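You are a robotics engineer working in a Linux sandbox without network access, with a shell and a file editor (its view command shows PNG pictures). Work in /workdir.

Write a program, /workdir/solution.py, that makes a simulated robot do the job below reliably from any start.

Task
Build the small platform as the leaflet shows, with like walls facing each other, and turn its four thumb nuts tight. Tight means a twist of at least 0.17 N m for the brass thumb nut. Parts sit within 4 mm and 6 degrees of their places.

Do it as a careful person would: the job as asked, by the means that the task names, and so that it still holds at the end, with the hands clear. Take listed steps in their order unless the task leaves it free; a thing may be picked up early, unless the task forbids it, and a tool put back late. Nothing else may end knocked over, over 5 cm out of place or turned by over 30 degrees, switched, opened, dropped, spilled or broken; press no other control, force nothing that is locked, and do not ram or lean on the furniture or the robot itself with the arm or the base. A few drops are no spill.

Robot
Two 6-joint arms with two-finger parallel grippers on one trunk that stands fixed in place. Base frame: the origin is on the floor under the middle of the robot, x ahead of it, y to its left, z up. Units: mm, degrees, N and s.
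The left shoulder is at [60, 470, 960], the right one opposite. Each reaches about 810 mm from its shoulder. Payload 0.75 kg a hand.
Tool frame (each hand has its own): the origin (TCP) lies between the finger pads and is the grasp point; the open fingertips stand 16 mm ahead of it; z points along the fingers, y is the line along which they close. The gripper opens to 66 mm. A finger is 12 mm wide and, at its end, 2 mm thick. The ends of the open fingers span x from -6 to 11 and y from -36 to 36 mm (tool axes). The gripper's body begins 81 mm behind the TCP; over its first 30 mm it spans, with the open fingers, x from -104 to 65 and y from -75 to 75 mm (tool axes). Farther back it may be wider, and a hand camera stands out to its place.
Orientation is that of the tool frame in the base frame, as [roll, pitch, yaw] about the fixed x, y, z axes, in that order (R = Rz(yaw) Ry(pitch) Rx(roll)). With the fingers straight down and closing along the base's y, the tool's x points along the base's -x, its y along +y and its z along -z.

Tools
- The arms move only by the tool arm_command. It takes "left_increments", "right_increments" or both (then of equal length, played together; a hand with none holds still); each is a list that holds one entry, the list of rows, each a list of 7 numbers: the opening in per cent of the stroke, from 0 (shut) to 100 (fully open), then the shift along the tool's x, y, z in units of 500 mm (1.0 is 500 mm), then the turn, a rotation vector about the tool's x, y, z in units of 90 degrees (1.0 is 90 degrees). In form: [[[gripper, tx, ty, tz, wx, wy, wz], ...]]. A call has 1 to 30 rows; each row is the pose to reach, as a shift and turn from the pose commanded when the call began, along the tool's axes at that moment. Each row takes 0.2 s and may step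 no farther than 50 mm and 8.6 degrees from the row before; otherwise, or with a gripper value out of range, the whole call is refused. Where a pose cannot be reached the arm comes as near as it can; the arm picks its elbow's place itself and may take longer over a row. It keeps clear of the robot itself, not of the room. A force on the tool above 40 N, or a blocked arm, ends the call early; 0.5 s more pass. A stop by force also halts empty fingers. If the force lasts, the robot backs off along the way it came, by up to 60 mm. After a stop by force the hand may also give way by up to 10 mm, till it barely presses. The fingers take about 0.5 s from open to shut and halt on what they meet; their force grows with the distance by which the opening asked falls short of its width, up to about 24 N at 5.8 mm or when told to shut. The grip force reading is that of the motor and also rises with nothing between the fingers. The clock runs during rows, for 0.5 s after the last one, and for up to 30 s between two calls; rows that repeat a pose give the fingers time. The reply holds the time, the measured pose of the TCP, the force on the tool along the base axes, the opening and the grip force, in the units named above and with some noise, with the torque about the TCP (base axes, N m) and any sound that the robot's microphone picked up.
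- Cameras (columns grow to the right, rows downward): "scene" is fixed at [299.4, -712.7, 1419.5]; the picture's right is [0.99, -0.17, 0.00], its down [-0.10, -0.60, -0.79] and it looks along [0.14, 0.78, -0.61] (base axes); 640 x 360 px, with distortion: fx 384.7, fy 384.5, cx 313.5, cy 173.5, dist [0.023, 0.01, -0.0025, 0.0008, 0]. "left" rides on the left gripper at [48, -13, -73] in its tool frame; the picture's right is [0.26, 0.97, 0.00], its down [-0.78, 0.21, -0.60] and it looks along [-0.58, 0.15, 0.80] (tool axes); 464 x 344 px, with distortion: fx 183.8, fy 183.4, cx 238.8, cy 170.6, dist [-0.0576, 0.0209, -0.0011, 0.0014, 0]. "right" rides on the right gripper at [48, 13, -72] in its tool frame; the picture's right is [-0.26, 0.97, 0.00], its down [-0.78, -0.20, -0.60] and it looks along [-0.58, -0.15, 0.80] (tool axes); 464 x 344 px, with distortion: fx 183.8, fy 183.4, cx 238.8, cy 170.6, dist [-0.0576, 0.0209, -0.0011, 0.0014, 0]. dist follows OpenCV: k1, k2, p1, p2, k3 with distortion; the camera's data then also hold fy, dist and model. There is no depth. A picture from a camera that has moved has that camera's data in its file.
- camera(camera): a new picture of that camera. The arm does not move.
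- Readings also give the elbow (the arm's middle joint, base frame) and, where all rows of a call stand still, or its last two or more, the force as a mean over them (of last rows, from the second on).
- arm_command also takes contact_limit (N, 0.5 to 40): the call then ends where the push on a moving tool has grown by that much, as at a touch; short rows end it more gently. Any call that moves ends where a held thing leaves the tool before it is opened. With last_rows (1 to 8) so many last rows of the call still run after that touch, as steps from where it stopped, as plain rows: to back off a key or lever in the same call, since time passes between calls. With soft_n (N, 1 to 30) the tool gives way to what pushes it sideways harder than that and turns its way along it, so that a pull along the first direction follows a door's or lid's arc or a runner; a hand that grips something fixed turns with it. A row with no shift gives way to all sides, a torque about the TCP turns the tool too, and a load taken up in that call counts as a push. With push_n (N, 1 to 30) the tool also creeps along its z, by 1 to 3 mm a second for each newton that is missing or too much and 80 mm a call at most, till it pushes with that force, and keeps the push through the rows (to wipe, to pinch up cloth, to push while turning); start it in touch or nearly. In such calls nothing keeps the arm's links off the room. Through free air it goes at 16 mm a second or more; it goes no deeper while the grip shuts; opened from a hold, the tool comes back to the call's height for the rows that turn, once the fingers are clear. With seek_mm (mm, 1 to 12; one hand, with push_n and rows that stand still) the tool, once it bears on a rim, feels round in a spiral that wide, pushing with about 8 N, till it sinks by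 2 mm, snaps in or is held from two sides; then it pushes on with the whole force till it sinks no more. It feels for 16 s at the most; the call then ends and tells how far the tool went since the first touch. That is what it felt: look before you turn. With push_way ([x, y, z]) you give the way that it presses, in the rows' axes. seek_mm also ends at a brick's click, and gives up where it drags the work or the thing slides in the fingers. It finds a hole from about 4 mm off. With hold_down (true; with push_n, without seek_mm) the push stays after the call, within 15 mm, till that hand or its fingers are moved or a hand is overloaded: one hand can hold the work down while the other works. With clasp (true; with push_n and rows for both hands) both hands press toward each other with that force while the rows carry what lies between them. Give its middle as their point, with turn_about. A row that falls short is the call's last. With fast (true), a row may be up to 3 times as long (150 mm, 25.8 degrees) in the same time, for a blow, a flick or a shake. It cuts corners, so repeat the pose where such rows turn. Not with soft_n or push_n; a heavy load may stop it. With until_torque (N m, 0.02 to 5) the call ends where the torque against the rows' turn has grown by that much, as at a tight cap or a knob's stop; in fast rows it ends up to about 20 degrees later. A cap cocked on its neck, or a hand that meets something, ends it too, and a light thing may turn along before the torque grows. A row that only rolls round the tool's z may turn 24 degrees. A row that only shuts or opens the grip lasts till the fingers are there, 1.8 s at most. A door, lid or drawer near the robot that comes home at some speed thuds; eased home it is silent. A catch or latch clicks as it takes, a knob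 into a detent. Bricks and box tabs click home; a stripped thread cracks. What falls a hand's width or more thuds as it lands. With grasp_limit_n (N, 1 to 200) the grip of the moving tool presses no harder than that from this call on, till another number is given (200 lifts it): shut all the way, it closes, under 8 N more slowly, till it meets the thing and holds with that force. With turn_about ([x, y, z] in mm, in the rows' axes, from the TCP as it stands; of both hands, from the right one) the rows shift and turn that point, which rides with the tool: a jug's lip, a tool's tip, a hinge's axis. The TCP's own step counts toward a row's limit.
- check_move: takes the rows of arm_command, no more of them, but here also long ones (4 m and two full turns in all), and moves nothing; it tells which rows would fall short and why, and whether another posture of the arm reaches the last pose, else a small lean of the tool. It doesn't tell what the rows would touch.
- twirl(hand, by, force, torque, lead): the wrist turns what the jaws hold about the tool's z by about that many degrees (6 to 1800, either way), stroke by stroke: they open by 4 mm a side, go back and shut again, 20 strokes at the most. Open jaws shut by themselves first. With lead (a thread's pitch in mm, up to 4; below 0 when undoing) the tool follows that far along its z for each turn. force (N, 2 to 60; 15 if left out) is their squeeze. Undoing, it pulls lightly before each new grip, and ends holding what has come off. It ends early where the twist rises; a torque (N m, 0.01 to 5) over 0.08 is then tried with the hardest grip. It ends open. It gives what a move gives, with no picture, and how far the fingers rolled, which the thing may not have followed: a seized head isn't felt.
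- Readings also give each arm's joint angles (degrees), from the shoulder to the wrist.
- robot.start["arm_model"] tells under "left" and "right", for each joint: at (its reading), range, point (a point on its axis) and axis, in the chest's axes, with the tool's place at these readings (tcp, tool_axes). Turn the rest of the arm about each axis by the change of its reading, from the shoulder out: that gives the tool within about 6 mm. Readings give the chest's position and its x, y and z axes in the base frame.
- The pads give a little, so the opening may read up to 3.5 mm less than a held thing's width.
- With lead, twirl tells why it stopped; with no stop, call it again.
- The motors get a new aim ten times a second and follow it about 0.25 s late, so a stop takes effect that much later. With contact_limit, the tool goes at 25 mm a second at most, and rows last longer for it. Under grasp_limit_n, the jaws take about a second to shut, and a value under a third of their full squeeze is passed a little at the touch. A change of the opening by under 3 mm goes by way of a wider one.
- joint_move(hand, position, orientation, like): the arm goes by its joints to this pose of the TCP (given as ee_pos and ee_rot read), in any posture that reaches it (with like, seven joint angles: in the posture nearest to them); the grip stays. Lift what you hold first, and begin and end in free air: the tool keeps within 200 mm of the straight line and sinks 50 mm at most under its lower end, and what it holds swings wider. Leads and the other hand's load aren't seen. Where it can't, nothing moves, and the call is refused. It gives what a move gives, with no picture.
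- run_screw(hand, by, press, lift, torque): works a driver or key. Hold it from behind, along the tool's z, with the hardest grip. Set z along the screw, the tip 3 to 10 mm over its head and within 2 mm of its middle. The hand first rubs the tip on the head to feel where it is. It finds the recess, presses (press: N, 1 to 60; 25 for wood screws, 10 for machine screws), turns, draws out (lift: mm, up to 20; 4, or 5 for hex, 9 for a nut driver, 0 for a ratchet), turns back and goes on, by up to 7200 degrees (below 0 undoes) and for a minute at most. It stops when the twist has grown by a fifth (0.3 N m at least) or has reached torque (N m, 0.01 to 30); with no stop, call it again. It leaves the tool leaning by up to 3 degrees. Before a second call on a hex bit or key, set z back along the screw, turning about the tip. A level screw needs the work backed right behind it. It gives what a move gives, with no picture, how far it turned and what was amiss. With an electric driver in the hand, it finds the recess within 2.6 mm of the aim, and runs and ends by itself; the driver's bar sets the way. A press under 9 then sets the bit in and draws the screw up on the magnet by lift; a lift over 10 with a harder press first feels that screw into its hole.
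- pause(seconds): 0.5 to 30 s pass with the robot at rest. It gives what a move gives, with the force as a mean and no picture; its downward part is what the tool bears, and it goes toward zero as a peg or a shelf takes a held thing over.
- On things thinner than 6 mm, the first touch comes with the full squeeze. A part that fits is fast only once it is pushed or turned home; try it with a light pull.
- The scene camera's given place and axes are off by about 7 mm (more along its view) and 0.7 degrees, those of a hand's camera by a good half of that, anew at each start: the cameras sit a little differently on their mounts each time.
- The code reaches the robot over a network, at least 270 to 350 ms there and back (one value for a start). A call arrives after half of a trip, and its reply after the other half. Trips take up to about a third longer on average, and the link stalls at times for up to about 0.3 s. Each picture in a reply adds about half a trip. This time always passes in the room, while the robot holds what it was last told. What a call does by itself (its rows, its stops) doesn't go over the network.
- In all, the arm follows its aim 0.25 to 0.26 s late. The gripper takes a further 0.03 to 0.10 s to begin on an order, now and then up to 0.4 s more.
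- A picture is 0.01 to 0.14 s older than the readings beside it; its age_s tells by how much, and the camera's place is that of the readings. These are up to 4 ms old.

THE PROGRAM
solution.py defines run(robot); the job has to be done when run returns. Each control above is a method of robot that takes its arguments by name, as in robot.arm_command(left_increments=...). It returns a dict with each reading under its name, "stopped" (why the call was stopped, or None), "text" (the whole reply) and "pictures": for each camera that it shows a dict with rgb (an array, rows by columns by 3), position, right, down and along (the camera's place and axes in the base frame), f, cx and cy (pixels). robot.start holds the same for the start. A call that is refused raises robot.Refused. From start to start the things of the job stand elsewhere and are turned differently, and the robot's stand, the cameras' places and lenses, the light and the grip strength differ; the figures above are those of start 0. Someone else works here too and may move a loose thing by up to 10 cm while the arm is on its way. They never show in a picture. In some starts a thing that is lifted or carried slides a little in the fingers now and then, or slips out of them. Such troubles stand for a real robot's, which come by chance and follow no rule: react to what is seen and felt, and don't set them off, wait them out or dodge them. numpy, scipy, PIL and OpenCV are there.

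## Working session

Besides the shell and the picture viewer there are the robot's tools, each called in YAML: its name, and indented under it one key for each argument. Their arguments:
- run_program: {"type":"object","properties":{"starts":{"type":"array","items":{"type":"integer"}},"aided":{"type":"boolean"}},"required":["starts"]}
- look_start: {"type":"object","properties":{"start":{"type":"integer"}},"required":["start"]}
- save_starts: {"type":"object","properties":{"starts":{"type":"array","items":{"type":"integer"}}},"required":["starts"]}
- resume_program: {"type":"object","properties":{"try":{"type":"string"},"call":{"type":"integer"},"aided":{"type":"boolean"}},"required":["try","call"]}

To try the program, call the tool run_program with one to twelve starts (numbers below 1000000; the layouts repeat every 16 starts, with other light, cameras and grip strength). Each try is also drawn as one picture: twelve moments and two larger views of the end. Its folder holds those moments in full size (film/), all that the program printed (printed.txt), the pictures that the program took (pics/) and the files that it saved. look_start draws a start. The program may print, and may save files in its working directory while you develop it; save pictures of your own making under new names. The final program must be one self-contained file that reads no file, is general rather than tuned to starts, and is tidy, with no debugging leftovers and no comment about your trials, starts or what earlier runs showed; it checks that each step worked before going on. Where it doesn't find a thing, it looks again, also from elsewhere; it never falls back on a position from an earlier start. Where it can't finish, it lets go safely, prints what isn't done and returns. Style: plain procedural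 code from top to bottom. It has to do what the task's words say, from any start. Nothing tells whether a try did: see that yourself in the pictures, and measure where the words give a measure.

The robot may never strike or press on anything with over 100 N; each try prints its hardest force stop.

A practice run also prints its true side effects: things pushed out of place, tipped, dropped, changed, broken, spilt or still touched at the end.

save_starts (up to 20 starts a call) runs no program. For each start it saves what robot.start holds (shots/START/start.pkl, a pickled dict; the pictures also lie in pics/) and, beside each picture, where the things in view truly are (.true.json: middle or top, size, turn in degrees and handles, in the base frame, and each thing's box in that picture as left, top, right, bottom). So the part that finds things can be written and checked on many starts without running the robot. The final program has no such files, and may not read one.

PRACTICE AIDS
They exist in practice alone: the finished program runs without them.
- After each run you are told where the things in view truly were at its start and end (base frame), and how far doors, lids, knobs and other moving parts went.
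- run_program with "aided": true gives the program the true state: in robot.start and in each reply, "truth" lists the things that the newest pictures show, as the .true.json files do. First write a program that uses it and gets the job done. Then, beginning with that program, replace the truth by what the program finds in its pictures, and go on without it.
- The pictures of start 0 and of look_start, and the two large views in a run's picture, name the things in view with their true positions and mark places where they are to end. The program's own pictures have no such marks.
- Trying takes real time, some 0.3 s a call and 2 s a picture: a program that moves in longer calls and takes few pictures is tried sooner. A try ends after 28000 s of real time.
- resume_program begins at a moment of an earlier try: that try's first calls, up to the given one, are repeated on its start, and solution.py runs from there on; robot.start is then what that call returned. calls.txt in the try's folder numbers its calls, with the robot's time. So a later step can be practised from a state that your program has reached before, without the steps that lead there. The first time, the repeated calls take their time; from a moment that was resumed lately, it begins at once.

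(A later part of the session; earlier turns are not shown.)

```bash
cd /workdir; cat src/p8*.py src/p9*.py
```

```text
# ---------------------------------------------------------------- which part goes where, by which arm

TRACK_MARGIN = 22.0
MOST_SHIFTS, MOST_PULLS = 6, 8


def free_seats(world, kind, seats=None):
    taken = [part["seat"][:2, 3] for part in seated(world, kind)]
    return [seat for seat in seats or SEATS[kind] if all(np.linalg.norm(seat[:2, 3] - place) > 5 for place in taken)]


def in_the_way(part, track):
    return any(distance_in_plan(apply(part["T"], box_corners(part)), ghost).min() < TRACK_MARGIN for ghost in track)


def match(world, parts, seats, track=()):
    """Pairs parts with seats, easiest first. Each pair names the arms that serve its seat and, if one of them
    can also pick the part up, how."""
    if not (parts and seats):
        return []
    ends = [[ways_to_seat(world, arm, parts[0], seat) for arm in world["arms"]] for seat in seats]
    table = []
    for part in parts:
        picks = [{} if in_the_way(part, track) else ways_to_pick(world, arm, part) for arm in world["arms"]]
        table.append([])
        for seat_ends in ends:
            users = [arm for arm, end in zip(world["arms"], seat_ends) if end]
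            remoteness = min([np.linalg.norm(middle_of(part) - arm["shoulder"]) for arm in users] + [2000])
            options = [{"cost": IMPOSSIBLE + (remoteness / 200) ** 2, "arm": None}]
            for arm, start, end in zip(world["arms"], picks, seat_ends):
                options += [{"cost": start[n][0] + 2 * end[n][0], "arm": arm, "from": start[n][1], "grasp": n,
                             "seat": inverse(world["base"]["T"]) @ end[n][1]} for n in start if n in end]
            table[-1].append(dict(min(options, key=lambda option: option["cost"]), part=part, users=users))
    rows, columns = linear_sum_assignment([[pair["cost"] for pair in row] for row in table])
    return sorted((table[row][column] for row, column in zip(rows, columns)), key=lambda pair: pair["cost"])


def free_spots(world, part, users, track):
    """Poses in which a part could stand, on the table or, a panel, in the rack; and how ill each suits the users."""
    others = all_but(world, part) + list(track)
    if part["kind"] == "panel":
        spots = np.array([rack["T"] @ slot for rack in of_kind(world, "rack") for slot in RACK_SLOTS])
        rooms = [distance_in_plan(spots[:, :3, 3], thing) for thing in others if thing["kind"] != "rack"]
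    else:
        points = GRID[::5, 35:-35:5].reshape(-1, 3)
        spots = np.array([flat(*point[:2], heading_to(nearest_of(users, point), point)) for point in points])
        near, far = (np.interp(points[:, 1], GRID[0, :, 1], world[edge]) for edge in ("near edge", "far edge"))
        rooms = [distance_in_plan(points, thing) for thing in others] + [points[:, 0] - near, far - points[:, 0]]
        rooms = np.subtract(rooms, part["size"][0])
    room, moved = np.min(rooms, 0), np.linalg.norm(spots[:, :2, 3] - middle_of(part)[:2], axis=1)
    reach = np.min([np.linalg.norm(spots[:, :2, 3] - arm["shoulder"][:2], axis=1) for arm in users], 0)
    costs = np.maximum(abs(reach - 430) - 110, 0) / 8 + 4 * ramp(room, 73, 28) + moved / 200
    usable = (room > 28) & ((moved > 30) | toppled(part))
    return spots[usable], costs[usable]


def ways_to_leave(world, arm, part, spot, numbers):
    """Grasp, cost and pose for each way to stand a part on a spot or, if it has toppled, to lay it there so that it
    can be stood up next."""
    found = [(number, cost, T) for number, (cost, T) in ways(world, arm, part, spot, numbers, 25).items()]
    for yaw in range(30, 360, 60) if toppled(part) and not found and part["kind"] != "panel" else ():
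        lying = spot @ flat(0, 0, yaw * DEG, 0) @ on_its_side(part["kind"])
        if ways(world, arm, part, spot, ways(world, arm, part, lying, range(len(GRASPS[part["kind"]])), 35), 25):
            found += [(number, cost + 30, T) for number, (cost, T) in ways(world, arm, part, lying, numbers, 25).items()]
    return found


def plan_shift(world, part, users, track):
    """A way to put a part where one of the users has it within easy reach; None if there is none."""
    spots, costs = free_spots(world, part, users, track)
    options = []
    for arm in world["arms"]:
        picks = ways_to_pick(world, arm, part)
        span = np.linalg.norm(spots[:, :2, 3] - arm["shoulder"][:2], axis=1)
        limit = max([WRIST_REACH - 10 + HAND * abs(GRASPS[part["kind"]][n]["T"][0, 2]) for n in picks] + [0])
        usable = np.flatnonzero(span < limit)
        ranked = usable[np.argsort((costs + 5 * ramp(span, 560, 760))[usable])]
        for k in np.r_[ranked[:8], ranked[8:120:16]]:
            options += [(costs[k] + picks[n][0] + cost, arm, picks[n][1], n, T)
                        for n, cost, T in ways_to_leave(world, arm, part, spots[k], picks)]
    return min(options, key=lambda option: option[0])[1:] if options else None


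def shift_one(world, pairs, track=()):
    """Brings the part of one of these pairs nearer to an arm that serves its seat; tells whether it did."""
    for pair in pairs:
        part = pair["part"]
        plan = part.get("shifts", 0) < MOST_SHIFTS and plan_shift(world, part, pair["users"] or world["arms"], track)
        if plan:
            arm, start, number, end = plan
            part["shifts"] = part.get("shifts", 0) + 1
            pick(world, arm, part, start, number)
            put_down(world, arm, end)
            return True
    return False


def hindrances(world, track):
    """Pairs whose part lies in the base's track, or could not be seated from where it is once the platform stands
    at the track's end."""
    here = world["base"]["T"]
    put_base(world, track[-1]["T"])
    pairs = match(world, loose(world, "post"), free_seats(world, "post"), track[1:])
    world["things"].append(new_thing("platform", track[-1]["T"]))
    pairs += match(world, loose(world, "nut"), free_seats(world, "nut"), track[1:])
    world["things"].pop()
    put_base(world, here)
    return [pair for pair in pairs if not pair["arm"]]


# ---------------------------------------------------------------- drawing the base within reach
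# Places on the table are complex numbers here.

TRAIL = 76.0  # the base's friction resists turning as if it all acted this far from the middle


def in_plan(points):
    return points[..., 0] + 1j * points[..., 1]


def wrist_places(world, kind, seats):
    """Arm, cost and place of the wrist, relative to the base, for each way to bring a part over one of these seats.
    Panels and plate must be seated with the grasp by which they are picked up."""
    grasps = [(arm, number) for arm in world["arms"] for number in range(len(GRASPS[kind]))]
    if kind in ("panel", "plate"):
        picks = [{(arm["name"], n) for arm in world["arms"] for n in ways_to_pick(world, arm, part)
                  if GRASPS[kind][n]["seats"]} for part in loose(world, kind)]
        grasps = [(arm, n) for arm, n in grasps if all((arm["name"], n) in each for each in picks if each)] or grasps
    return [[(arm, GRASPS[kind][n]["cost"], apply(same @ GRASPS[kind][n]["T"], -Z * HAND) + Z * (ENTRY[kind] + 8))
             for same in alike(kind, seat)[:TURNS_ALIKE[kind]] for arm, n in grasps if GRASPS[kind][n]["seats"]]
            for seat in seats]


def demands(world):
    """The wrist places for each thing that is still to be done on the base."""
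    wanted = [places for kind in ("post", "panel") for places in wrist_places(world, kind, free_seats(world, kind))]
    if loose(world, "plate"):
        wanted += 2 * [sum(wrist_places(world, "plate", [SEATS["plate"][pair] for pair in white_pairs(world)]), [])]
    rods = free_seats(world, "nut") + [nut["seat"] for nut in seated(world, "nut") if "twist" not in nut]
    return wanted + [[(arm, 0, seat[:3, 3] + Z * (FINGERTIP + HAND)) for arm in world["arms"]] for seat in rods]


def footing(world, centres, yaws):
    """How far the base's feet, which are under its rods, stand from the table's edge."""
    feet = np.multiply.outer(in_plan(CORNERS * ROD_AT), np.exp(1j * yaws)) + centres
    return np.min(feet.real - np.interp(feet.imag, GRID[0, :, 1], world["near edge"]), 0)


def awkwardness(world, wanted, centres, yaws):
    """How near the table's edge the base would be at each of these places, and how much the hands would have to tilt
    and stretch."""
    total = np.interp(footing(world, centres, yaws), [0, 8, 15, 22, 30], [300, 30, 6, 1, 0])
    turns = np.exp(1j * yaws)
    for places in wanted:
        costs = []
        for arm, cost, wrist in places:
            away = centres + in_plan(wrist) * turns - in_plan(arm["shoulder"])
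            span = np.hypot(abs(away), TABLE + wrist[2] - arm["shoulder"][2])
            costs.append(cost + np.interp(span, [560, 588, WRIST_REACH, 1400], [0, 1, 12, 112]))
        total = total + np.min(costs, 0)
    return total


def white_pairs(world):
    """Which of the two pairs of facing sides may take the white walls."""
    for panel in seated(world, "panel"):
        return [int((abs(panel["seat"][0, 3]) > 30) == (panel["colour"] == "white"))]
    return [0, 1]


def trail(base, corner, legs):
    """Step by step, the rod's places and the base's places and turns while the rod is led along two legs."""
    yaw = np.full(legs.shape[1], yaw_of(base["T"]))
    rod = in_plan(base["T"][:3, 3]) + corner * np.exp(1j * yaw)
    rods, yaws = [rod], [yaw]
    for step in np.repeat(legs / 8, 8, axis=0):
        lever = corner * np.exp(1j * yaws[-1])
        yaws.append(yaws[-1] + (lever.conj() * step).imag / (abs(corner) ** 2 + TRAIL ** 2))
        rods.append(rods[-1] + step)
    return np.array(rods), np.array(rods) - corner * np.exp(1j * np.array(yaws)), np.array(yaws)


def pull_costs(world, wanted, movable, corner, legs):
    rods, centres, yaws = trail(world["base"], corner, legs)
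    pushed = np.sum(np.maximum(-(np.diff(rods, axis=0).conj() * (rods - centres)[1:]).real, 0), 0) / abs(corner)
    doubt = 2 * DEG + 0.08 * np.sum(abs(np.diff(yaws, axis=0)), 0) + pushed * 0.1 * DEG
    costs = np.mean([awkwardness(world, wanted, rods[-1] - corner * np.exp(1j * yaw), yaw)
                     for yaw in (yaws[-1] - doubt, yaws[-1] + doubt)], 0)
    span = np.min([abs(rods - in_plan(arm["shoulder"])).max(0) for arm in world["arms"]], 0)
    costs += abs(legs).sum(0) / 150 + pushed / 30 + 2 * ramp(span, 580, 680) + 1000 * (span > 700)
    for thing in world["things"]:
        if thing["seat"] is None and thing is not world["base"]:
            outline = np.unique(np.round(in_plan(apply(thing["T"], surface_points(thing, 25)))))
            local = (outline - centres[..., None]) * np.exp(-1j * yaws)[..., None]
            room = np.maximum(abs(local.real), abs(local.imag)).min(2) - SIZE["base"][0]
            if any(thing is other for other in movable):
                costs += 1.5 * (room.min(0) < TRACK_MARGIN)
            else:
                costs += 3 * ramp(room[1:].min(0), 35, 5) + 1000 * (room.min(0) < min(room[0, 0] - 1, 6))
    corners = centres[..., None] + in_plan(CORNERS * SIZE["base"]) * np.exp(1j * yaws)[..., None]
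    inside = footing(world, centres, yaws)
    behind = (corners.real - np.interp(corners.imag, GRID[0, :, 1], world["far edge"])).max(2)
    return costs + 1000 * ((inside.min(0) < min(inside[0, 0] - 1, 18)) | (behind.max(0) > max(behind[0, 0] + 3, -20)))


def plan_pull(world):
    """The rod's way and the base's track for the best pull on a rod; no way if none is worth the trouble."""
    base, wanted, chance = world["base"], demands(world), np.random.default_rng(0)
    movable = [part for part in loose(world, "post") + loose(world, "nut")
               if part.get("shifts", 0) < MOST_SHIFTS and any(ways_to_pick(world, arm, part) for arm in world["arms"])]
    least = awkwardness(world, wanted, in_plan(base["T"][:3, 3]), yaw_of(base["T"])) - (5 if world["pulls"] else 2.5)
    log("awkward", round(least, 1))
    way, track = [], [new_thing("base", base["T"])]
    for corner in in_plan(CORNERS * ROD_AT) if least > 0 and world["pulls"] < MOST_PULLS else []:
        legs = np.zeros((2, 40))
        for spread in (90, 40, 20, 10, 5):
            scatter = in_plan(chance.normal(size=(2, 1200, 2))) * chance.uniform(0, 1.5 * spread, 1200)
            legs = np.hstack([legs, np.repeat(legs, 30, axis=1) + scatter])
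            costs = pull_costs(world, wanted, movable, corner, legs)
            legs = legs[:, np.argsort(costs)[:40]]
        if costs.min() < least:
            rods, centres, yaws = (values[:, 0] for values in trail(base, corner, legs[:, :1]))
            least, way = costs.min(), [np.array([rod.real, rod.imag, TABLE + ROD_TOP - 5]) for rod in rods[::8]]
            track = [new_thing("base", flat(centre.real, centre.imag, yaw)) for centre, yaw in zip(centres, yaws)]
    if way: log("pull plan", round(least, 1), np.array(way)[:, :2].round().tolist(), P(track[-1]["T"]))
    return way, track


def pull(world, way, goal):
    """Takes a rod by its tip and draws the base along."""
    def span(arm, point):
        return np.linalg.norm(point - arm["shoulder"])

    arm = min(world["arms"], key=lambda each: max(span(each, point) for point in way))
    farthest = max(way, key=lambda point: span(arm, point))
    poses = [shifted(hand_on(arm, farthest, [3, 0, 12]), point - farthest) for point in way]
    rod = apply(inverse(world["base"]["T"]), way[0])
    arm["opening"] = 44
    world["pulls"] += 1
    travel(world, arm, raised(arm, poses[0], 45))
    sight_base(world, take_shot(arm))
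    poses[0] = shifted(poses[0], apply(world["base"]["T"], rod) - way[0])
    move(arm, shifted(poses[0], Z * 3), 6)
    nudge_to(arm, poses[0], 1.5)
    open_to(arm, 0)
    log("pull", arm["name"], round(lean_of(poses[0]) / DEG), "gap", arm["gap"])
    for T in poses[1:]:
        if arm["gap"] < 1:
            raise Trouble("the rod is not between the fingers")
        move(arm, T, 6)
        log("  leg", miss(arm, T), arm["gap"], arm["force"])
    put_base(world, shifted(goal, miss(arm, poses[-1]) * [1, 1, 0]))
    open_to(arm, 44)
    move(arm, raised(arm, tool_at(arm), 45), 10)
    locate_base(world, arm)


# ---------------------------------------------------------------- turning the nuts

TIGHT, WELL_TIGHT = 0.17, 0.23
ROLL_LIMIT = 158 * DEG


def roll_and_feel(arm, angle):
    """Rolls the hand clockwise, seen from above, and returns the torque against it."""
    roll_by(arm, angle)
    return -arm["torque"] @ forward(arm["shoulder"], arm["q"])[:3, 2]


def grip_nut(arm, nut, roll, ahead):
    """Rolls the open hand back and shuts it on the nut, that far ahead of the roll axis; returns the nut's height
    over the plate."""
    roll_by(arm, roll - arm["aim"][5])
    shot = take_shot(arm)
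    search([shot], nut, [Z * 0], lattice((4, 4, 1), 1), [])
    support = refine([shot], nut, [1.5, 1.5, 1.5, 0, 0, 0], (2, 1.2, 0.8), [])
    height = nut["T"][2, 3] - TABLE - PLATE_TOP
    log("  nut", round(support, 2), nut["T"][:3, 3], true_place(nut), round(lean_of(tool_at(arm)) / DEG, 1))
    if support < 0.5:
        snap(shot, [nut], [])
        raise Trouble("the nut is not where it was")
    nut["seat"] = flat(*nut["seat"][:2, 3], z=np.clip(PLATE_TOP + height, PLATE_TOP, THREAD_TOP))
    tips = np.r_[nut["T"][:2, 3], TABLE + PLATE_TOP + np.clip(height + 2, 4.5, 8)]
    nudge_to(arm, hand_on(arm, tips, [ahead, 0, FINGERTIP], roll + arm["offsets"][5]), 1.6)
    open_to(arm, 0)
    if arm["gap"] < 20:
        raise Trouble("the nut is not between the fingers")
    return height


def run_down(arm, nut, drag):
    """Spins the nut down in long strokes, the last ones by steps, until it bears on the plate."""
    for _ in range(16):
        if grip_nut(arm, nut, -ROLL_LIMIT, 1) > 2.6:
            twist = roll_and_feel(arm, ROLL_LIMIT - arm["aim"][5]) - drag
            log("  spin", round(twist, 2), arm["gap"], arm["force"])
        else:
            twist = 0
            while twist < 0.11 and arm["aim"][5] < ROLL_LIMIT - 10 * DEG:
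                twist = roll_and_feel(arm, 17 * DEG) - drag
                log("  step", round(twist, 2), arm["gap"], arm["force"])
        open_to(arm, 36)
        if twist >= 0.11:
            return
    raise Trouble("a nut does not run down")


def tighten(world, nut):
    """Runs a nut down and tightens it in short strokes, in which the fingers stay on it even when they slip."""
    arm = nearest_free_arm(world, nut["T"][:3, 3])
    over = hand_on(arm, middle_of(nut), [1, 0, 12])
    arm["opening"] = 44
    travel(world, arm, raised(arm, over, 45))
    sight_base(world, take_shot(arm))
    drag = np.mean([roll_and_feel(arm, 6 * DEG) for _ in range(8)])
    log("tighten", arm["name"], "drag", drag)
    move(arm, hand_on(arm, middle_of(nut), [1, 0, 13], tool_roll(arm)), 6)
    run_down(arm, nut, drag)
    peaks = []
    while sum(peak > WELL_TIGHT for peak in peaks) < 2 and sum(peak > 0.14 for peak in peaks) < 7 and len(peaks) < 30:
        height = grip_nut(arm, nut, (-20 + 11 * len(peaks) % 30) * DEG, 3)
        twists = [roll_and_feel(arm, 5 * DEG) - drag for _ in range(7)]
        log("  twists", np.array(twists), arm["gap"], arm["force"])
        peaks.append(np.mean(sorted(twists)[-2:]))
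        open_to(arm, 36)
    move(arm, raised(arm, tool_at(arm), 50), 10)
    if height > 2.5 or sorted(peaks)[-2] < TIGHT + 0.01:
        raise Trouble("a nut does not come tight")
    nut["seat"], nut["twist"] = flat(*nut["seat"][:2, 3], z=PLATE_TOP), sorted(peaks)[-2]
    locate_base(world, arm)


def tool_roll(arm):
    return arm["q"][5] + arm["offsets"][5]


# ---------------------------------------------------------------- the job

STEPS = [("post", None), ("panel", "white"), ("panel", "black"), ("plate", None), ("nut", None)]


def open_seats(world, kind, colour):
    """The seats that a step has yet to fill. The plate's windows line up along the white walls, so these go to the
    pair of sides that suits the plate."""
    if kind not in ("panel", "plate"):
        return free_seats(world, kind)
    places, T = wrist_places(world, "plate", SEATS["plate"]), world["base"]["T"]
    white = min(white_pairs(world), key=lambda each: awkwardness(world, [places[each]], in_plan(T[:3, 3]), yaw_of(T)))
    pair = white if colour == "white" else 1 - white
    return free_seats(world, kind, [SEATS["plate"][white]] if kind == "plate" else SEATS["panel"][2 * pair:2 * pair + 2])


def advance(world):
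    """Does the next piece of work: clears the base's way, draws the base, seats a part or tightens a nut."""
    steps = [(kind, colour) for kind, colour in STEPS if open_seats(world, kind, colour)]
    way, track = plan_pull(world)
    while shift_one(world, hindrances(world, track), track):
        continue
    if way:
        pull(world, way, track[-1]["T"])
    elif steps:
        kind, colour = steps[0]
        parts = [part for part in loose(world, kind) if part.get("colour") == colour]
        pairs = match(world, parts, open_seats(world, kind, colour))
        log("plan", kind, [round(pair["cost"], 1) for pair in pairs])
        if pairs and pairs[0]["arm"]:
            pick(world, pairs[0]["arm"], pairs[0]["part"], pairs[0]["from"], pairs[0]["grasp"])
            seat_part(world, pairs[0]["arm"], pairs[0]["seat"])
        elif not shift_one(world, pairs):
            raise Trouble(f"no {kind} is to be had for the next step")
    else:
        tighten(world, next(nut for nut in seated(world, "nut") if "twist" not in nut))


# ---------------------------------------------------------------- after a setback

def resting_place(world, arm):
    """Where the held part came from or, if the hand cannot set it back there, another free spot."""
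    part = arm["held"]
    spots, costs = free_spots(world, part, [arm], [])
    homes = [part["home"]] * bool(lean_of(part["home"]) < 5 * DEG)
    for place in homes + [T for spot in spots[np.argsort(costs)[:12]] for T in alike(part["kind"], spot)]:
        tool = holding(arm, place, 2)
        if (reachable(arm, tool) and reachable(arm, shifted(tool, Z * 30))
                and hand_room(world, arm, tool, arm["gap"], obstacles(world, part)) > 0):
            return place
    return part["home"]


def free_hands(world):
    """Sets down what a hand still holds, if need be by touch alone, and takes both hands clear."""
    for arm in sorted(world["arms"], key=lambda each: tool_at(each)[2, 3]):
        with suppress(Trouble):
            if has_hold(arm):
                put_down(world, arm, resting_place(world, arm))
        with suppress(Trouble):
            if has_hold(arm):
                tool = holding(arm, resting_place(world, arm))
                travel(world, arm, raised(arm, tool, 50))
                lower(arm, tool)
                let_go(arm)
        if arm["held"]:
            arm["held"]["T"], arm["held"] = arm["held"]["home"], None
        open_to(arm, arm["opening"] or arm["gap"] + 14)
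        park(world, arm)


def follow_rack(world, shots, rack):
    """Seeks the rack, by its outline and the panels that are left in it."""
    panels = loose(world, "panel")
    edges = [moved_edges(panel["edges"], inverse(rack["T"]) @ panel["T"]) for panel in panels if "home" not in panel]
    group = new_thing("rack", rack["T"], edges=np.vstack([EMPTY_RACK] + edges))
    support = confirm(dict(world, things=all_but(world, rack, *panels)), shots, group, 110)
    log("rack", round(support, 2), P(inverse(rack["T"]) @ group["T"]))
    if support > FAIR_FIT:
        for thing in panels + [rack]:
            thing["T"] = group["T"] @ inverse(rack["T"]) @ thing["T"]


def seek_panel(world, shots, panel, places):
    """Seeks a panel at these places and about its slot, however it leans; returns its edges' share of support."""
    slots = [rack["T"] @ slot for rack in of_kind(world, "rack") for slot in RACK_SLOTS]
    slot = min(slots, key=lambda T: abs((inverse(T) @ places[0])[1, 3]))
    others, results = all_but(world, panel), []
    for T in places + panel_poses(slot):
        panel["T"] = T
        pin_down(shots, panel, 12, 0, others)
        spread = [3, 3, 3, 5 * DEG, 5 * DEG, 2 * DEG]
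        results.append((refine(best_shots(shots, panel, others, 8), panel, spread, (3, 2, 1.2, 0.8), others), panel["T"]))
    support, panel["T"] = clearly_best(results)
    return support


def is_there(world, shots, part):
    """Seeks a loose part in the seat it was bound for, where it was last seen and where it was picked up."""
    places = [part["T"], part.get("home", part["T"])]
    if "bound for" in part:
        seat = part.pop("bound for")
        if sits_in(world, shots, part, seat):
            return True
        places.append(part["T"])
    if part["kind"] == "panel":
        support = seek_panel(world, shots, part, places)
    else:
        support = best_pose(world, shots, part, places, 12, 12)
    log("again", part["kind"], round(support, 2), P(part["T"]), true_place(part))
    if support < FAIR_FIT:
        part["T"] = places[1]
    return support > FAIR_FIT


def look_again(world):
    """Checks where everything is, and seeks what is no longer there."""
    shots = locate_base(world, nearest_free_arm(world, world["base"]["T"][:3, 3]))
    for arm in world["arms"]:
        shots += look_over(world, arm, OVERVIEW)
    for rack in of_kind(world, "rack") if loose(world, "panel") else []:
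        shots += look_at(world, nearest_free_arm(world, middle_of(rack)), middle_of(rack) + Z * 40, CLOSE_VIEWS)
        follow_rack(world, shots, rack)
    gone = [part for kind in SEATS for part in loose(world, kind) if not is_there(world, shots, part)]
    world["things"] = all_but(world, *[part for part in gone if part["kind"] != "panel"])
    known = list(world["things"])
    take_stock(world, shots)
    for nut in [thing for thing in all_but(world, *known) if thing["kind"] == "nut"]:
        examine(world, nut)


# ---------------------------------------------------------------- from start to end

def undone(world):
    """How many things of each sort are still to do."""
    counts = {f"{kind}s to set": count - len(seated(world, kind))
              for kind, count in (("post", 4), ("panel", 4), ("plate", 1), ("nut", 4))}
    counts["nuts to tighten"] = 4 - sum("twist" in nut for nut in seated(world, "nut"))
    return {what: count for what, count in counts.items() if count}


def run(robot):
    work(robot, {"arms": [], "things": [], "surveyed": False})


def work(robot, world):
    setbacks = []
    while undone(world) and setbacks.count(undone(world)) < 5:
        try:
            free_hands(world)
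            if not world["surveyed"]:
                survey(world, robot)
            elif setbacks:
                look_again(world)
            while undone(world):
                checkpoint(world, "go")
                advance(world)
        except Trouble as trouble:
            log("TROUBLE", trouble)
            print(f"Setback: {trouble}.")
            setbacks.append(undone(world))
    with suppress(Trouble):
        free_hands(world)
    if undone(world):
        print("Not done:", ", ".join(f"{what}: {count}" for what, count in undone(world).items()))
    else:
        print("Done. Twist on the nuts, N m:", ", ".join(f"{nut['twist']:.2f}" for nut in seated(world, "nut")))
```

```bash
cd /workdir; cat src/p3*.py src/p4*.py
```

```text
# ---------------------------------------------------------------- edge models
# A model is a table of edge points: place, direction, the normals of the two faces that meet there,
# and, for the outline of a round bar, its signed radius (the place is then on the axis).

def straight_edge(a, b, face1, face2, count, radius=0.0, trim=0.0):
    a, b = np.array(a, float), np.array(b, float)
    along = trim + (1 - 2 * trim) * (np.arange(count)[:, None] + 0.5) / count
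    return np.hstack([a + along * (b - a), np.tile(np.r_[unit(b - a), face1, face2, radius], (count, 1))])


def round_bar(a, b, radius, count):
    return np.vstack([straight_edge(a, b, Z, Z, count, side * radius) for side in (1, -1)])


def round_edge(centre, radius, count, face, outer=False, undercut=0.0):
    angles = np.arange(count) * 2 * np.pi / count
    out, faces = np.c_[np.cos(angles), np.sin(angles), np.zeros(count)], np.tile(face, (count, 1))
    sides = unit(out - undercut * Z) if outer else faces
    return np.hstack([centre + radius * out, np.cross(Z, out), sides, faces, np.zeros((count, 1))])


def square_edge(centre, half_x, half_y, counts, face, outer=False):
    corners = centre + CORNERS * [half_x, half_y, 0]
    return np.vstack([straight_edge(corners[k], corners[(k + 1) % 4], out if outer else face, face, counts[k % 2])
                      for k, out in enumerate([Y, -X, -Y, X])])


def block_edges(kind, counts):
    half_x, half_y, height = SIZE[kind]
    uprights = [straight_edge(c * [half_x, half_y, 0], c * [half_x, half_y, 0] + Z * height, c * X, c * Y, counts[2])
                for c in CORNERS]
    return np.vstack([square_edge(Z * height, half_x, half_y, counts, Z, True),
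                      square_edge(Z * 0, half_x, half_y, counts, -Z, True)] + uprights)


def moved_edges(edges, T):
    return np.hstack([apply(T, edges[:, :3]), (edges[:, 3:12].reshape(-1, 3) @ T[:3, :3].T).reshape(-1, 9), edges[:, 12:]])


def fourfold(parts):
    return np.vstack([moved_edges(np.vstack(parts), flat(0, 0, k * 90 * DEG, 0)) for k in range(4)])


def post_edges():
    half, slot, floor = 12.4, 3.5, 6.5
    side = [straight_edge([half, half, 0], [half, half, 100], X, Y, 16)]
    side += [straight_edge([half, s * slot, 0], [half, s * slot, 100], X, X, 8) for s in (1, -1)]
    for z, face in ((0, -Z), (100, Z)):
        side.append(straight_edge([floor, -slot, z], [floor, slot, z], face, face, 1))
        for s in (1, -1):
            side.append(straight_edge([half, s * slot, z], [half, s * half, z], X, face, 3, trim=0.1))
            side.append(straight_edge([half, s * slot, z], [floor, s * slot, z], face, face, 1))
    return np.vstack([fourfold(side), round_edge(Z * 100, 3.6, 8, Z), round_edge(Z * 0, 3.6, 8, -Z)])


def finger_edges(gap):
    edges = []
    for s in (1, -1):
        far_tip, near_tip, far_root, back_tip, back_root = (np.array(
            [[-1.96, 0, 15.9], [8.06, 0, 15.9], [-26.88, 6.98, -55], [8.06, 2.34, 15.9], [17.1, 20.6, -27.5]])
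            + Y * gap / 2) * [1, s, 1]
        edges += [straight_edge(far_tip, far_root, -s * Y, -s * Y, 24, trim=0.03),
                  straight_edge(far_tip, near_tip, -s * Y, -s * Y, 4, trim=0.15),
                  straight_edge(back_tip, back_root, X, X, 16, trim=0.05)]
    return np.vstack(edges)


ROD = np.array([ROD_AT, ROD_AT, 0])
EDGES = {
    "base": np.vstack([block_edges("base", (24, 24, 1)),
                       fourfold([square_edge(ROD + Z * BASE_TOP, 13.4, 13.4, (3, 3), Z),
                                 round_bar(ROD + Z * 16, ROD + Z * 110, 3, 14),
                                 round_bar(ROD + Z * 112, ROD + Z * 126, 3, 6)])]),
    "post": post_edges(),
    "panel": block_edges("panel", (24, 4, 16)),
    "plate": np.vstack([block_edges("plate", (24, 24, 1)), fourfold([round_edge(ROD + Z * 6, 4.3, 10, Z)])]
                       + [square_edge(np.array([0, y, 6]), 20, 12, (7, 5), Z) for y in (26, -26)]),
    "nut": np.vstack([round_edge(Z * 16, 12.1, 24, Z, True), round_edge(Z * 16, 3.35, 10, Z),
                      round_bar(Z * 4.6, Z * 16, 12.1, 4), round_edge(Z * 4.6, 12.1, 24, -Z, True),
                      round_edge(Z * 0, 9, 18, -Z, True, 0.8), round_edge(Z * 0, 3.35, 10, -Z)]),
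}
# The hand's camera sees a held panel edge-on, and only its top corners show how deep it sits.
HELD_EDGES = dict(EDGES, panel=np.vstack(
    [block_edges("panel", (24, 4, 12))]
    + [straight_edge([x, -2.5, 95], [x, 2.5, 95], Z, X * np.sign(x), 8, trim=0.1) for x in (60, -60)]
    + [straight_edge([x, y, 95], [x * 0.6, y, 95], Z, Y * np.sign(y), 6) for x in (60, -60) for y in (2.5, -2.5)]
    + [straight_edge([x, y, 95], [x, y, 75], X * np.sign(x), Y * np.sign(y), 4) for x in (60, -60) for y in (2.5, -2.5)]))
RACK_SLOTS = [pose(np.eye(3), [0, y, 8]) for y in (-60, -20, 20, 60)]
EMPTY_RACK = np.vstack([square_edge(Z * 30, 50, 85, (12, 20), Z, True)]
                       + [square_edge(slot[:3, 3] + Z * 22, 50, 3.2, (10, 1), Z) for slot in RACK_SLOTS])
EDGES["rack"] = np.vstack([square_edge(slot[:3, 3] + Z * 95, 60, 2.5, (16, 1), Z) for slot in RACK_SLOTS]
                          + [straight_edge(slot[:3, 3] + [x, 0, 65], slot[:3, 3] + [x, 0, 95], Z, Z, 6)
                             for slot in RACK_SLOTS for x in (60, -60)])
# A finger as two convex pieces, with y counted from its pad.
FINGER_PIECES = [
    np.array([[-2, 0, 16], [8, 0, 16], [-2, 2.4, 16], [8, 2.4, 16],
              [-23, 5.8, -43], [20.3, 5.8, -43], [-23, 27, -43], [20.3, 27, -43]]),
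    np.array([[x, y, z] for x, z in ((-23, -42), (20, -40), (26, -45), (29, -52), (26, -62), (24, -85), (-24, -85),
                                     (-28, -58)) for y in (6, 33)])]


def new_thing(kind, T, **more):
    return {"kind": kind, "T": T, "edges": EDGES.get(kind), "size": SIZE.get(kind), "seat": None, **more}


def upside_down(kind):
    return pose(turn(Y, np.pi), Z * SIZE[kind][2])


def on_its_side(kind):
    """The pose of a part that lies with its top towards -x."""
    return pose(turn(Y, -90 * DEG), [SIZE[kind][2] / 2, 0, SIZE[kind][0]])


def middle_of(thing):
    return apply(thing["T"], Z * thing["size"][2] / 2)


def box_corners(thing):
    floor = CORNERS * thing["size"]
    return np.vstack([floor, floor + Z * thing["size"][2]])


# ---------------------------------------------------------------- pictures

def to_pixels(shot, points):
    """Pixels of points given in the camera's frame."""
    side = np.hypot(points[..., 0], points[..., 1])
    depth = np.maximum(points[..., 2], side / 3 + 1e-6)
    x, y = points[..., 0] / depth, points[..., 1] / depth
    k1, k2, p1, p2, k3 = shot["dist"]
    r = x * x + y * y
    gain = 1 + r * (k1 + r * (k2 + r * k3))
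    bent = np.stack([x * gain + 2 * p1 * x * y + p2 * (r + 2 * x * x),
                     y * gain + p1 * (r + 2 * y * y) + 2 * p2 * x * y], -1)
    return bent * shot["focal"] + shot["centre"]


def project(shot, points):
    return to_pixels(shot, apply(inverse(shot["T"]), points))


def sample(image, pixels, *layers):
    """The image's values at the nearest pixels; beyond its border, the border's."""
    cols = np.clip(np.rint(pixels[..., 0]), 0, image.shape[1] - 1).astype(np.intp)
    rows = np.clip(np.rint(pixels[..., 1]), 0, image.shape[0] - 1).astype(np.intp)
    return image[(rows, cols) + layers]


def place_shot(shot):
    """Sets a picture's camera pose from its arm's calibration."""
    shot["fingers"]["T"] = tool_at(shot["arm"], shot["q"])
    shot["T"] = shot["fingers"]["T"] @ shot["arm"]["mount"]


def mask_fingers(shot):
    """Notes which pixels show the room and not the hand's own fingers."""
    free = np.zeros(shot["rgb"].shape[:2], np.uint8)
    free[1:-25, 1:-1] = 1
    for side in (1, -1):
        for piece in FINGER_PIECES:
            corners = apply(inverse(shot["arm"]["mount"]), (piece + Y * shot["gap"] / 2) * [1, side, 1])
            points = np.linspace(corners[:, None], corners[None], 12).reshape(-1, 3)
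            pixels = to_pixels(shot, points[points[:, 2] > 0.5 * np.hypot(points[:, 0], points[:, 1])])
            if len(pixels) > 2:
                cv2.fillConvexPoly(free, cv2.convexHull(np.rint(pixels).astype(np.int32)), 0)
    shot["free"] = cv2.erode(free, np.ones((5, 5), np.uint8)) > 0


def ramp(value, low, high):
    return np.clip((value - low) / (high - low), 0, 1)


def colour_maps(rgb):
    """How much each pixel looks like each material, from -1 (the wooden table) to 1."""
    red, green, blue = np.log(cv2.GaussianBlur(rgb.astype(np.float32), (0, 0), 0.7) + 4).transpose(2, 0, 1)
    warmth, yellow = red - blue, green - blue
    lit = ramp(green, 3.2, 3.6)
    plate = ramp(red - green, 0.6, 0.9)
    wood = ramp(warmth, 0.25, 0.5) * (1 - plate) * lit
    usual = np.median(yellow[wood > 0.9]) if np.sum(wood > 0.9) > 500 else 0.55
    maps = {"grey": (1 - wood - plate) * lit - wood, "red": 2 * plate - 1,
            "brass": 2 * ramp(yellow - usual, 0.15, 0.35) * (1 - plate) - 1,
            "dull": 2 * np.maximum(ramp(yellow / usual, 0.85, 0.55), 1 - lit) - 1}
    return {name: np.float16(values) for name, values in maps.items()}


def edge_maps(channels):
    """For eight directions, how clear an edge running that way lies at or next to each pixel."""
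    dx, dy = (cv2.Sobel(channels, -1, *order) / 8 for order in ((1, 0), (0, 1)))
    xx, xy, yy = (np.sum(a * b, 2) / (channels[..., 0] + 0.08) ** 2 for a, b in ((dx, dx), (dx, dy), (dy, dy)))
    maps = []
    for angle in np.arange(8) * np.pi / 8:
        across = xx * np.sin(angle) ** 2 - xy * np.sin(2 * angle) + yy * np.cos(angle) ** 2
        clear = (across / (xx + yy + 1e-9)) ** 3 * across / (across + 0.12 ** 2)
        maps.append(cv2.GaussianBlur(np.uint8(255 * np.clip(clear, 0, 1)), (0, 0), 0.8))
    return np.stack(maps, -1)


def new_shot(arm, picture):
    rgb = np.asarray(picture["rgb"])
    light = (rgb.astype(np.float32) / 128) ** 2.2  # blur is even in linear light, so edges are located there
    channels = light @ np.array([[0.33, 1.5, 0], [0.34, -1.5, 1.5], [0.33, 0, -1.5]], np.float32)
    channels = cv2.GaussianBlur(channels, (0, 0), 0.6)
    shot = {"arm": arm, "q": arm["q"].copy(), "gap": arm["gap"], "rgb": rgb, "dist": np.array(picture["dist"]),
            "focal": np.array([picture["f"], picture["fy"]]), "centre": np.array([picture["cx"], picture["cy"]]),
            "channels": channels, "edge maps": edge_maps(channels), "colours": colour_maps(rgb),
            "fingers": new_thing("fingers", None, edges=finger_edges(arm["gap"]))}
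    place_shot(shot)
    mask_fingers(shot)
    return shot


def take_shot(arm):
    return new_shot(arm, arm["robot"].camera(camera=arm["name"])["pictures"][arm["name"]])


# ---------------------------------------------------------------- fitting models to pictures

def hidden(eye, points, things):
    """Which points lie behind or inside one of the things, seen from the eye."""
    result = np.zeros(len(points), bool)
    for thing in things:
        R = thing["T"][:3, :3]
        half = np.array(thing["size"]) * ([0.75, 0.75, 0.5] if thing["kind"] == "nut" else [1, 1, 0.5]) - 0.7
        start, way = (eye - middle_of(thing)) @ R, (points - eye) @ R + 1e-9
        a, b = (-half - start) / way, (half - start) / way
        enter, leave = np.minimum(a, b).max(1), np.maximum(a, b).min(1)
        result |= (enter < leave) & (enter < 1) & (leave > 0)
    return result


def seen_edges(shot, thing, others):
    """Places and directions, in the thing's frame, of its edge points that the picture should show."""
    edges, eye = thing["edges"], shot["T"][:3, 3]
    view, way, radius = apply(inverse(thing["T"]), eye) - edges[:, :3], edges[:, 3:6], edges[:, 12:]
    across = view - way * np.sum(view * way, 1, keepdims=True)
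    near = np.minimum(abs(radius) / (np.linalg.norm(across, axis=1, keepdims=True) + 1e-6), 1)
    across, view = unit(across), unit(view)
    points = edges[:, :3] + radius * np.sqrt(1 - near ** 2) * np.cross(way, across) + abs(radius) * near * across
    facing = np.maximum(np.sum(view * edges[:, 6:9], 1), np.sum(view * edges[:, 9:12], 1))
    keep = np.where(radius[:, 0] != 0, near[:, 0] < 0.7, facing > 0.06)
    placed = apply(thing["T"], points)
    if thing is not shot["fingers"]:
        keep &= sample(shot["free"], project(shot, placed))
    if keep.any():
        keep[keep] = ~hidden(eye, placed[keep], others)
    return points[keep], way[keep]


def edges_across(shot, pixels, along, width):
    """Offsets and strengths of the picture's edges on short lines across the model's edges."""
    normals = along[:, ::-1] * [1, -1]
    offsets = np.arange(-int(5 * width) - 4, int(5 * width) + 5) * 0.5
    lines = pixels[:, None] + offsets[None, :, None] * normals[:, None]
    profile = sum(cv2.remap(shot["channels"], (lines + k * along[:, None]).astype(np.float32), None,
                            cv2.INTER_CUBIC, borderMode=cv2.BORDER_REPLICATE) for k in (-1, 0, 1)) / 3
    slope = np.linalg.norm(profile[:, 2:] - profile[:, :-2], axis=2)
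    before, here, after = slope[:, :-2], slope[:, 1:-1], slope[:, 2:]
    found = offsets[2:-2] + np.clip(0.25 * (after - before) / np.maximum(2 * here - before - after, 1e-6), -0.25, 0.25)
    contrast = here / (profile[:, 2:-2, 0] + 0.08)
    strength = contrast ** 2 / (contrast ** 2 + 0.1 ** 2) * np.sqrt(np.minimum(contrast / 0.5, 1))
    return normals, found, strength * ((here >= before) & (here > after))


def fit(pairs, place, spread, widths, others):
    """Adjusts parameters until the models' edges lie on the pictures' edges.

    pairs lists (shot, thing); place(x) sets their poses from the parameters, which are expected within
    spread of zero; widths are the search widths in pixels, round by round. Returns for each pair how many
    edge points found support and how many were in view.
    """
    def relative(u):
        place(u * spread)
        return np.array([(inverse(shot["T"]) @ thing["T"])[:3].ravel() for shot, thing in pairs])

    u = np.zeros(len(spread))
    for width in widths:
        nudged = np.array([relative(u + step) for step in np.eye(len(u)) * 1e-3])
        now = relative(u)
        slopes, found, strength, owner = [], [], [], []
        for k, (shot, thing) in enumerate(pairs):
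            points, ways = seen_edges(shot, thing, others)
            if not len(points):
                continue
            M = now[k].reshape(3, 4)
            seen = apply(M, points)
            pixels = to_pixels(shot, seen)
            along = unit(to_pixels(shot, seen + 0.1 * ways @ M[:, :3].T) - pixels)
            normals, offsets, strengths = edges_across(shot, pixels, along, width)
            pull = np.sum((to_pixels(shot, seen[:, None] + 0.01 * np.eye(3)) - pixels[:, None]) * normals[:, None], 2)
            lever = (pull[:, :, None] * np.c_[points, np.ones(len(points))][:, None]).reshape(-1, 12)
            slopes.append(lever @ (nudged[:, k] - now[k]).T * 1e5)
            found.append(offsets)
            strength.append(strengths)
            owner += [k] * len(points)
        if not owner:
            return np.zeros((len(pairs), 2))
        J, found, strength, change = np.vstack(slopes), np.vstack(found), np.vstack(strength), np.zeros(len(u))
        for _ in range(6):
            weights = strength * np.exp(-0.5 * ((found - (J @ change)[:, None]) / width) ** 2)
            total = weights.sum(1)
            support = total / (total + 0.25)
            weighted = J.T * (support / (4 * width ** 2))
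            change = np.linalg.solve(weighted @ J + np.eye(len(u)),
                                     weighted @ ((weights * found).sum(1) / (total + 1e-9)) - u)
        u += change
    place(u * spread)
    return np.c_[np.bincount(owner, support * 1.25, len(pairs)), np.bincount(owner, minlength=len(pairs))]


def share(tally):
    """The share of edge points with support; low where hardly any were in view."""
    return tally[:, 0].sum() / max(tally[:, 1].sum(), 20)


def edge_clarity(shot, pixels, along):
    """How clear an edge runs through each of these pixels in its direction, from 0 to 1."""
    directions = np.rint(np.arctan2(along[..., 1], along[..., 0]) * 8 / np.pi).astype(int) % 8
    return sample(shot["edge maps"], pixels, directions) / np.float32(255)


def search(shots, thing, turns, shifts, others):
    """Gives a thing the one of these turns and shifts at which its edges match the pictures best; in doubt, the least."""
    start, results = thing["T"], []
    reluctance = 0.03 * np.linalg.norm(shifts, axis=1) / (abs(shifts).max() + 1)
    for rotvec in turns:
        thing["T"] = twisted(start, np.r_[0, 0, 0, rotvec], Z * thing["size"][2] / 2)
        total, count = np.zeros(len(shifts)), 15
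        for shot in shots:
            points, ways = seen_edges(shot, thing, others)
            stride = 1 + len(points) // 120
            M = inverse(shot["T"]) @ thing["T"]
            seen = apply(M, points[::stride])
            along = to_pixels(shot, seen + 0.1 * ways[::stride] @ M[:3, :3].T) - to_pixels(shot, seen)
            pixels = to_pixels(shot, np.float32(seen + (shifts @ shot["T"][:3, :3])[:, None]))
            free = sample(shot["free"], pixels) | (thing is shot["fingers"])
            total += np.where(free, edge_clarity(shot, pixels, along), 0.15).sum(1)
            count += len(seen)
        scores = total / count - reluctance
        results.append((scores.max(), shifted(thing["T"], shifts[np.argmax(scores)])))
    thing["T"] = max(results, key=lambda result: result[0])[1]


def lattice(reach, step):
    """Points step apart that fill a box with these half sides."""
    axes = [np.arange(-int(half / step), int(half / step) + 1) * step for half in reach]
    return np.stack(np.meshgrid(*axes, indexing="ij"), -1).reshape(-1, 3)


# ---------------------------------------------------------------- finding things

CELL = 4.0
GRID = np.stack(np.meshgrid(np.arange(150, 900, CELL), np.arange(-660, 660, CELL), TABLE, indexing="ij"), -1)[:, :, 0]


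def seen_from_above(shots, cue, heights):
    """A map over the table of how much what stands at these heights shows a cue: a colour, or edges that run
    in a direction."""
    total, weight = 0, 0.02 if isinstance(cue, str) else 2 * len(heights)
    for shot in shots:
        for height in heights:
            seen = np.float32(apply(inverse(shot["T"]), GRID + Z * height))
            pixels = to_pixels(shot, seen)
            nearness = sample(shot["free"], pixels) * 400 ** 2 / np.sum(seen ** 2, 2)
            if isinstance(cue, str):
                total += nearness * sample(shot["colours"][cue], pixels)
            else:
                along = to_pixels(shot, seen + np.float32(cue @ shot["T"][:3, :3])) - pixels
                total += nearness * 10 * edge_clarity(shot, pixels, along)
            weight += nearness
    return total / weight


def likely_places(plan, half_x, half_y, yaws, count):
    """Scores and poses at which a rectangle stands out best from its surroundings in a map."""
    rim = np.interp(min(half_x, half_y), [12, 16], [10, 24])
    span = int((np.hypot(half_x, half_y) + rim) / CELL)
    cells = lattice((span, span, 0), 1).reshape(2 * span + 1, -1, 3) * CELL
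    scores = []
    for yaw in yaws:
        outside = np.max(abs(cells @ turn(Z, yaw))[..., :2] - [half_x, half_y], 2)
        inner, outer = outside < 0, (outside > 2) & (outside < rim)
        scores.append(cv2.filter2D(plan, -1, inner / inner.sum() - outer / outer.sum()))
    best, places = np.max(scores, 0), []
    for _ in range(count):
        cell = np.unravel_index(np.argmax(best), best.shape)
        places.append((best[cell], flat(*GRID[cell][:2], yaws[np.argmax([score[cell] for score in scores])])))
        best[np.linalg.norm(GRID - GRID[cell], axis=2) < min(half_x, half_y) + 12] = -2
    return places


def likely_stripes(shots, half_x, half_y, height, count):
    """Scores and poses at which a rectangle at this height is fullest of edges along its length."""
    places = []
    for yaw in np.arange(0, 180, 15) * DEG:
        places += likely_places(seen_from_above(shots, turn(Z, yaw) @ X, [height]), half_x, half_y, [yaw], count)
    return sorted(places, key=lambda place: -place[0])[:count]


def nut_poses(T):
    """The ways in which a nut may rest at a place, upright first."""
    return [T, T @ upside_down("nut")] + [T @ flat(0, 0, yaw * DEG, 0) @ on_its_side("nut") for yaw in range(0, 360, 30)]


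def panel_poses(slot):
    """The ways in which a panel may come to rest at a slot of the rack: anywhere along it on its long or short edge,
    tipped over the rack's end, or on the rim, where it stands or leans on the next panel."""
    poses = []
    for x in range(-100, 101, 20):
        end = np.clip(x, -SIZE["rack"][0], SIZE["rack"][0])
        for posture, half in ((np.eye(4), 60), (on_its_side("panel"), 47.5)):
            pitch = np.sign(x - end) * 8 / (abs(x - end) + half)
            poses.append(pose(turn(Y, pitch), X * end) @ shifted(posture, X * (x - end)))
        if x == end:
            poses += [pose(turn(X, lean * DEG), [x, 0, z]) for lean, z in ((0, 22), (29, 19), (-29, 19))]
    return [slot @ T for T in poses]


def hints(shots, kind):
    """Where things of a kind may stand or lie, likeliest first: poses to try, and how far off in mm and degrees
    these may be."""
    if kind == "plate":
        for _, T in likely_places(seen_from_above(shots, "red", [20]), 80, 80, np.arange(0, 90, 3) * DEG, 1):
            yield [T @ flat(0, 0, yaw * DEG, z) for yaw in (0, 90) for z in (SIZE["rest"][2], 0)], 12, 3
    elif kind == "rack":
        for _, T in likely_stripes(shots, 60, 63, 103, 4):
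            yield [T], 48, 12
    elif kind == "post":
        for _, T in likely_places(seen_from_above(shots, Z, [15, 40, 65, 90]), 16, 16, [0], 20):
            yield [T], 14, 45
        for _, T in likely_stripes(shots, 50, 16, 25, 40):
            yield [T @ on_its_side(kind)], 14, 12
    else:
        for _, T in likely_places(seen_from_above(shots, "brass", [12]), 11, 11, [0], 12):
            yield nut_poses(T), 6, 15


def refine(shots, thing, spread, widths, others):
    """Fits a thing's pose, free by spread along and about the room's axes; returns its edges' share of support."""
    start, loose = thing["T"], np.flatnonzero(spread)

    def place(x):
        thing["T"] = twisted(start, np.eye(6)[:, loose] @ x, Z * thing["size"][2] / 2)

    return share(fit([(shot, thing) for shot in shots], place, np.array(spread)[loose], widths, others))


def best_shots(shots, thing, others, count):
    """The pictures that show the most of a thing, and the largest."""
    worth = [len(seen_edges(shot, thing, others)[0]) / np.linalg.norm(shot["T"][:3, 3] - middle_of(thing))
             for shot in shots]
    return [shots[k] for k in np.argsort(worth)[::-1][:count] if worth[k] > 0]


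def pin_down(shots, thing, reach, yaw_range, others):
    """Seeks a resting thing near its present pose; returns its edges' share of support."""
    others = [other for other in others if other is not thing]
    shots = best_shots(shots, thing, others, 5)
    if not shots:
        return 0.0
    yaw_step = 2.5 / np.linalg.norm((apply(thing["T"], box_corners(thing)) - middle_of(thing))[:, :2], axis=1).max()
    shifts = lattice((reach, reach, 0), 1.5 if reach < 50 else 3)
    search(shots, thing, lattice((0, 0, yaw_range), yaw_step), shifts, others)
    return refine(shots, thing, [3, 3, 0, 0, 0, yaw_step * (yaw_range > 0)], (1.5, 1.0, 0.7), others)


# ---------------------------------------------------------------- calibration

def calibrate_mount(arm, shots):
    """Finds the camera's place on the hand from where it sees the fingers."""
    shifts = []
    for shot in shots:
        tool = shot["fingers"]["T"]
        search([shot], shot["fingers"], [Z * 0], lattice((16, 16, 16), 2) @ tool[:3, :3].T, [])
        shifts.append((inverse(tool) @ shot["fingers"]["T"])[:3, 3])
    mount = shifted(arm["mount"], -np.median(shifts, 0))

    def place(twist):
        arm["mount"] = twisted(mount, twist, inverse(mount)[:3, 3])
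        for each in shots:
            place_shot(each)

    tally = fit([(shot, shot["fingers"]) for shot in shots], place, np.repeat([5, DEG], 3), (4, 3, 2, 1.2, 0.8), [])
    for shot in shots:
        mask_fingers(shot)
    return share(tally)


def all_unknowns(arms, shots, things):
    """The place function and the spread for a fit of the arms' errors together with things on the table."""
    arm_spread = np.r_[np.array([1.5, 0.5, 0.5, 4, 4, 4, 0.5, 0.5]) * DEG, 6, 6, 3, 1, 1, 1, np.full(3, 0.5 * DEG)]
    before, poses = [dict(arm) for arm in arms], [thing["T"] for thing in things]

    def place(x):
        of_arms, of_things = np.split(x, [len(arm_spread) * len(arms)])
        for arm, old, v in zip(arms, before, of_arms.reshape(len(arms), -1)):
            arm.update(offsets=old["offsets"] + v[:6], tilt=from_rotvec(np.r_[v[6:8], 0]) @ old["tilt"],
                       shoulder=old["shoulder"] + v[8:11], mount=twisted(old["mount"], v[11:]))
        for thing, T, v in zip(things, poses, of_things.reshape(-1, 3)):
            thing["T"] = twisted(T, np.r_[v[:2], 0, 0, 0, v[2]])
        for shot in shots:
            place_shot(shot)

    return place, np.r_[np.tile(arm_spread, len(arms)), np.tile([30, 30, 10 * DEG], len(things))]


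def base_sightings(shots):
    """The pictures that show a grey square of the base's size, each with the square's pose."""
    sightings = []
    for shot in shots:
        plan = seen_from_above([shot], "grey", [BASE_TOP - 3])
        (score, T), = likely_places(plan, 91, 91, np.arange(0, 90, 6) * DEG, 1)
        if score > 1.2:
            sightings.append((shot, T))
    return sightings


def middlemost(poses):
    return min(poses, key=lambda T: sum(np.linalg.norm(T[:3, 3] - other[:3, 3]) for other in poses))


def calibrate_roughly(arms, shots, base):
    """Sets the arms' errors so that all pictures show the grey square in one place."""
    sightings = base_sightings(shots)
    corners = CORNERS * 60 + Z * (BASE_TOP - 3)
    marks = []
    for shot, T in sightings:
        yaw = yaw_of(base["T"]) + wrap(yaw_of(T) - yaw_of(base["T"]), 90 * DEG)
        marks.append((shot, project(shot, apply(flat(*T[:2, 3], yaw), corners))))
    place, spread = all_unknowns(arms, shots, [base])

    def misses(u):
        place(u * spread)
        return np.concatenate([u] + [(project(shot, apply(base["T"], corners)) - at).ravel() / 4 for shot, at in marks])

    place(spread * least_squares(misses, np.zeros(len(spread)), loss="soft_l1", max_nfev=15).x)


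def calibrate_finely(arms, shots, things, others, widths):
    pairs = [(shot, thing) for shot in shots for thing in things if len(seen_edges(shot, thing, others)[0]) > 25]
    fingers = [(shot, shot["fingers"]) for shot in shots]
    return fit(pairs + fingers, *all_unknowns(arms, shots, things), widths, others)[:len(pairs)]
```

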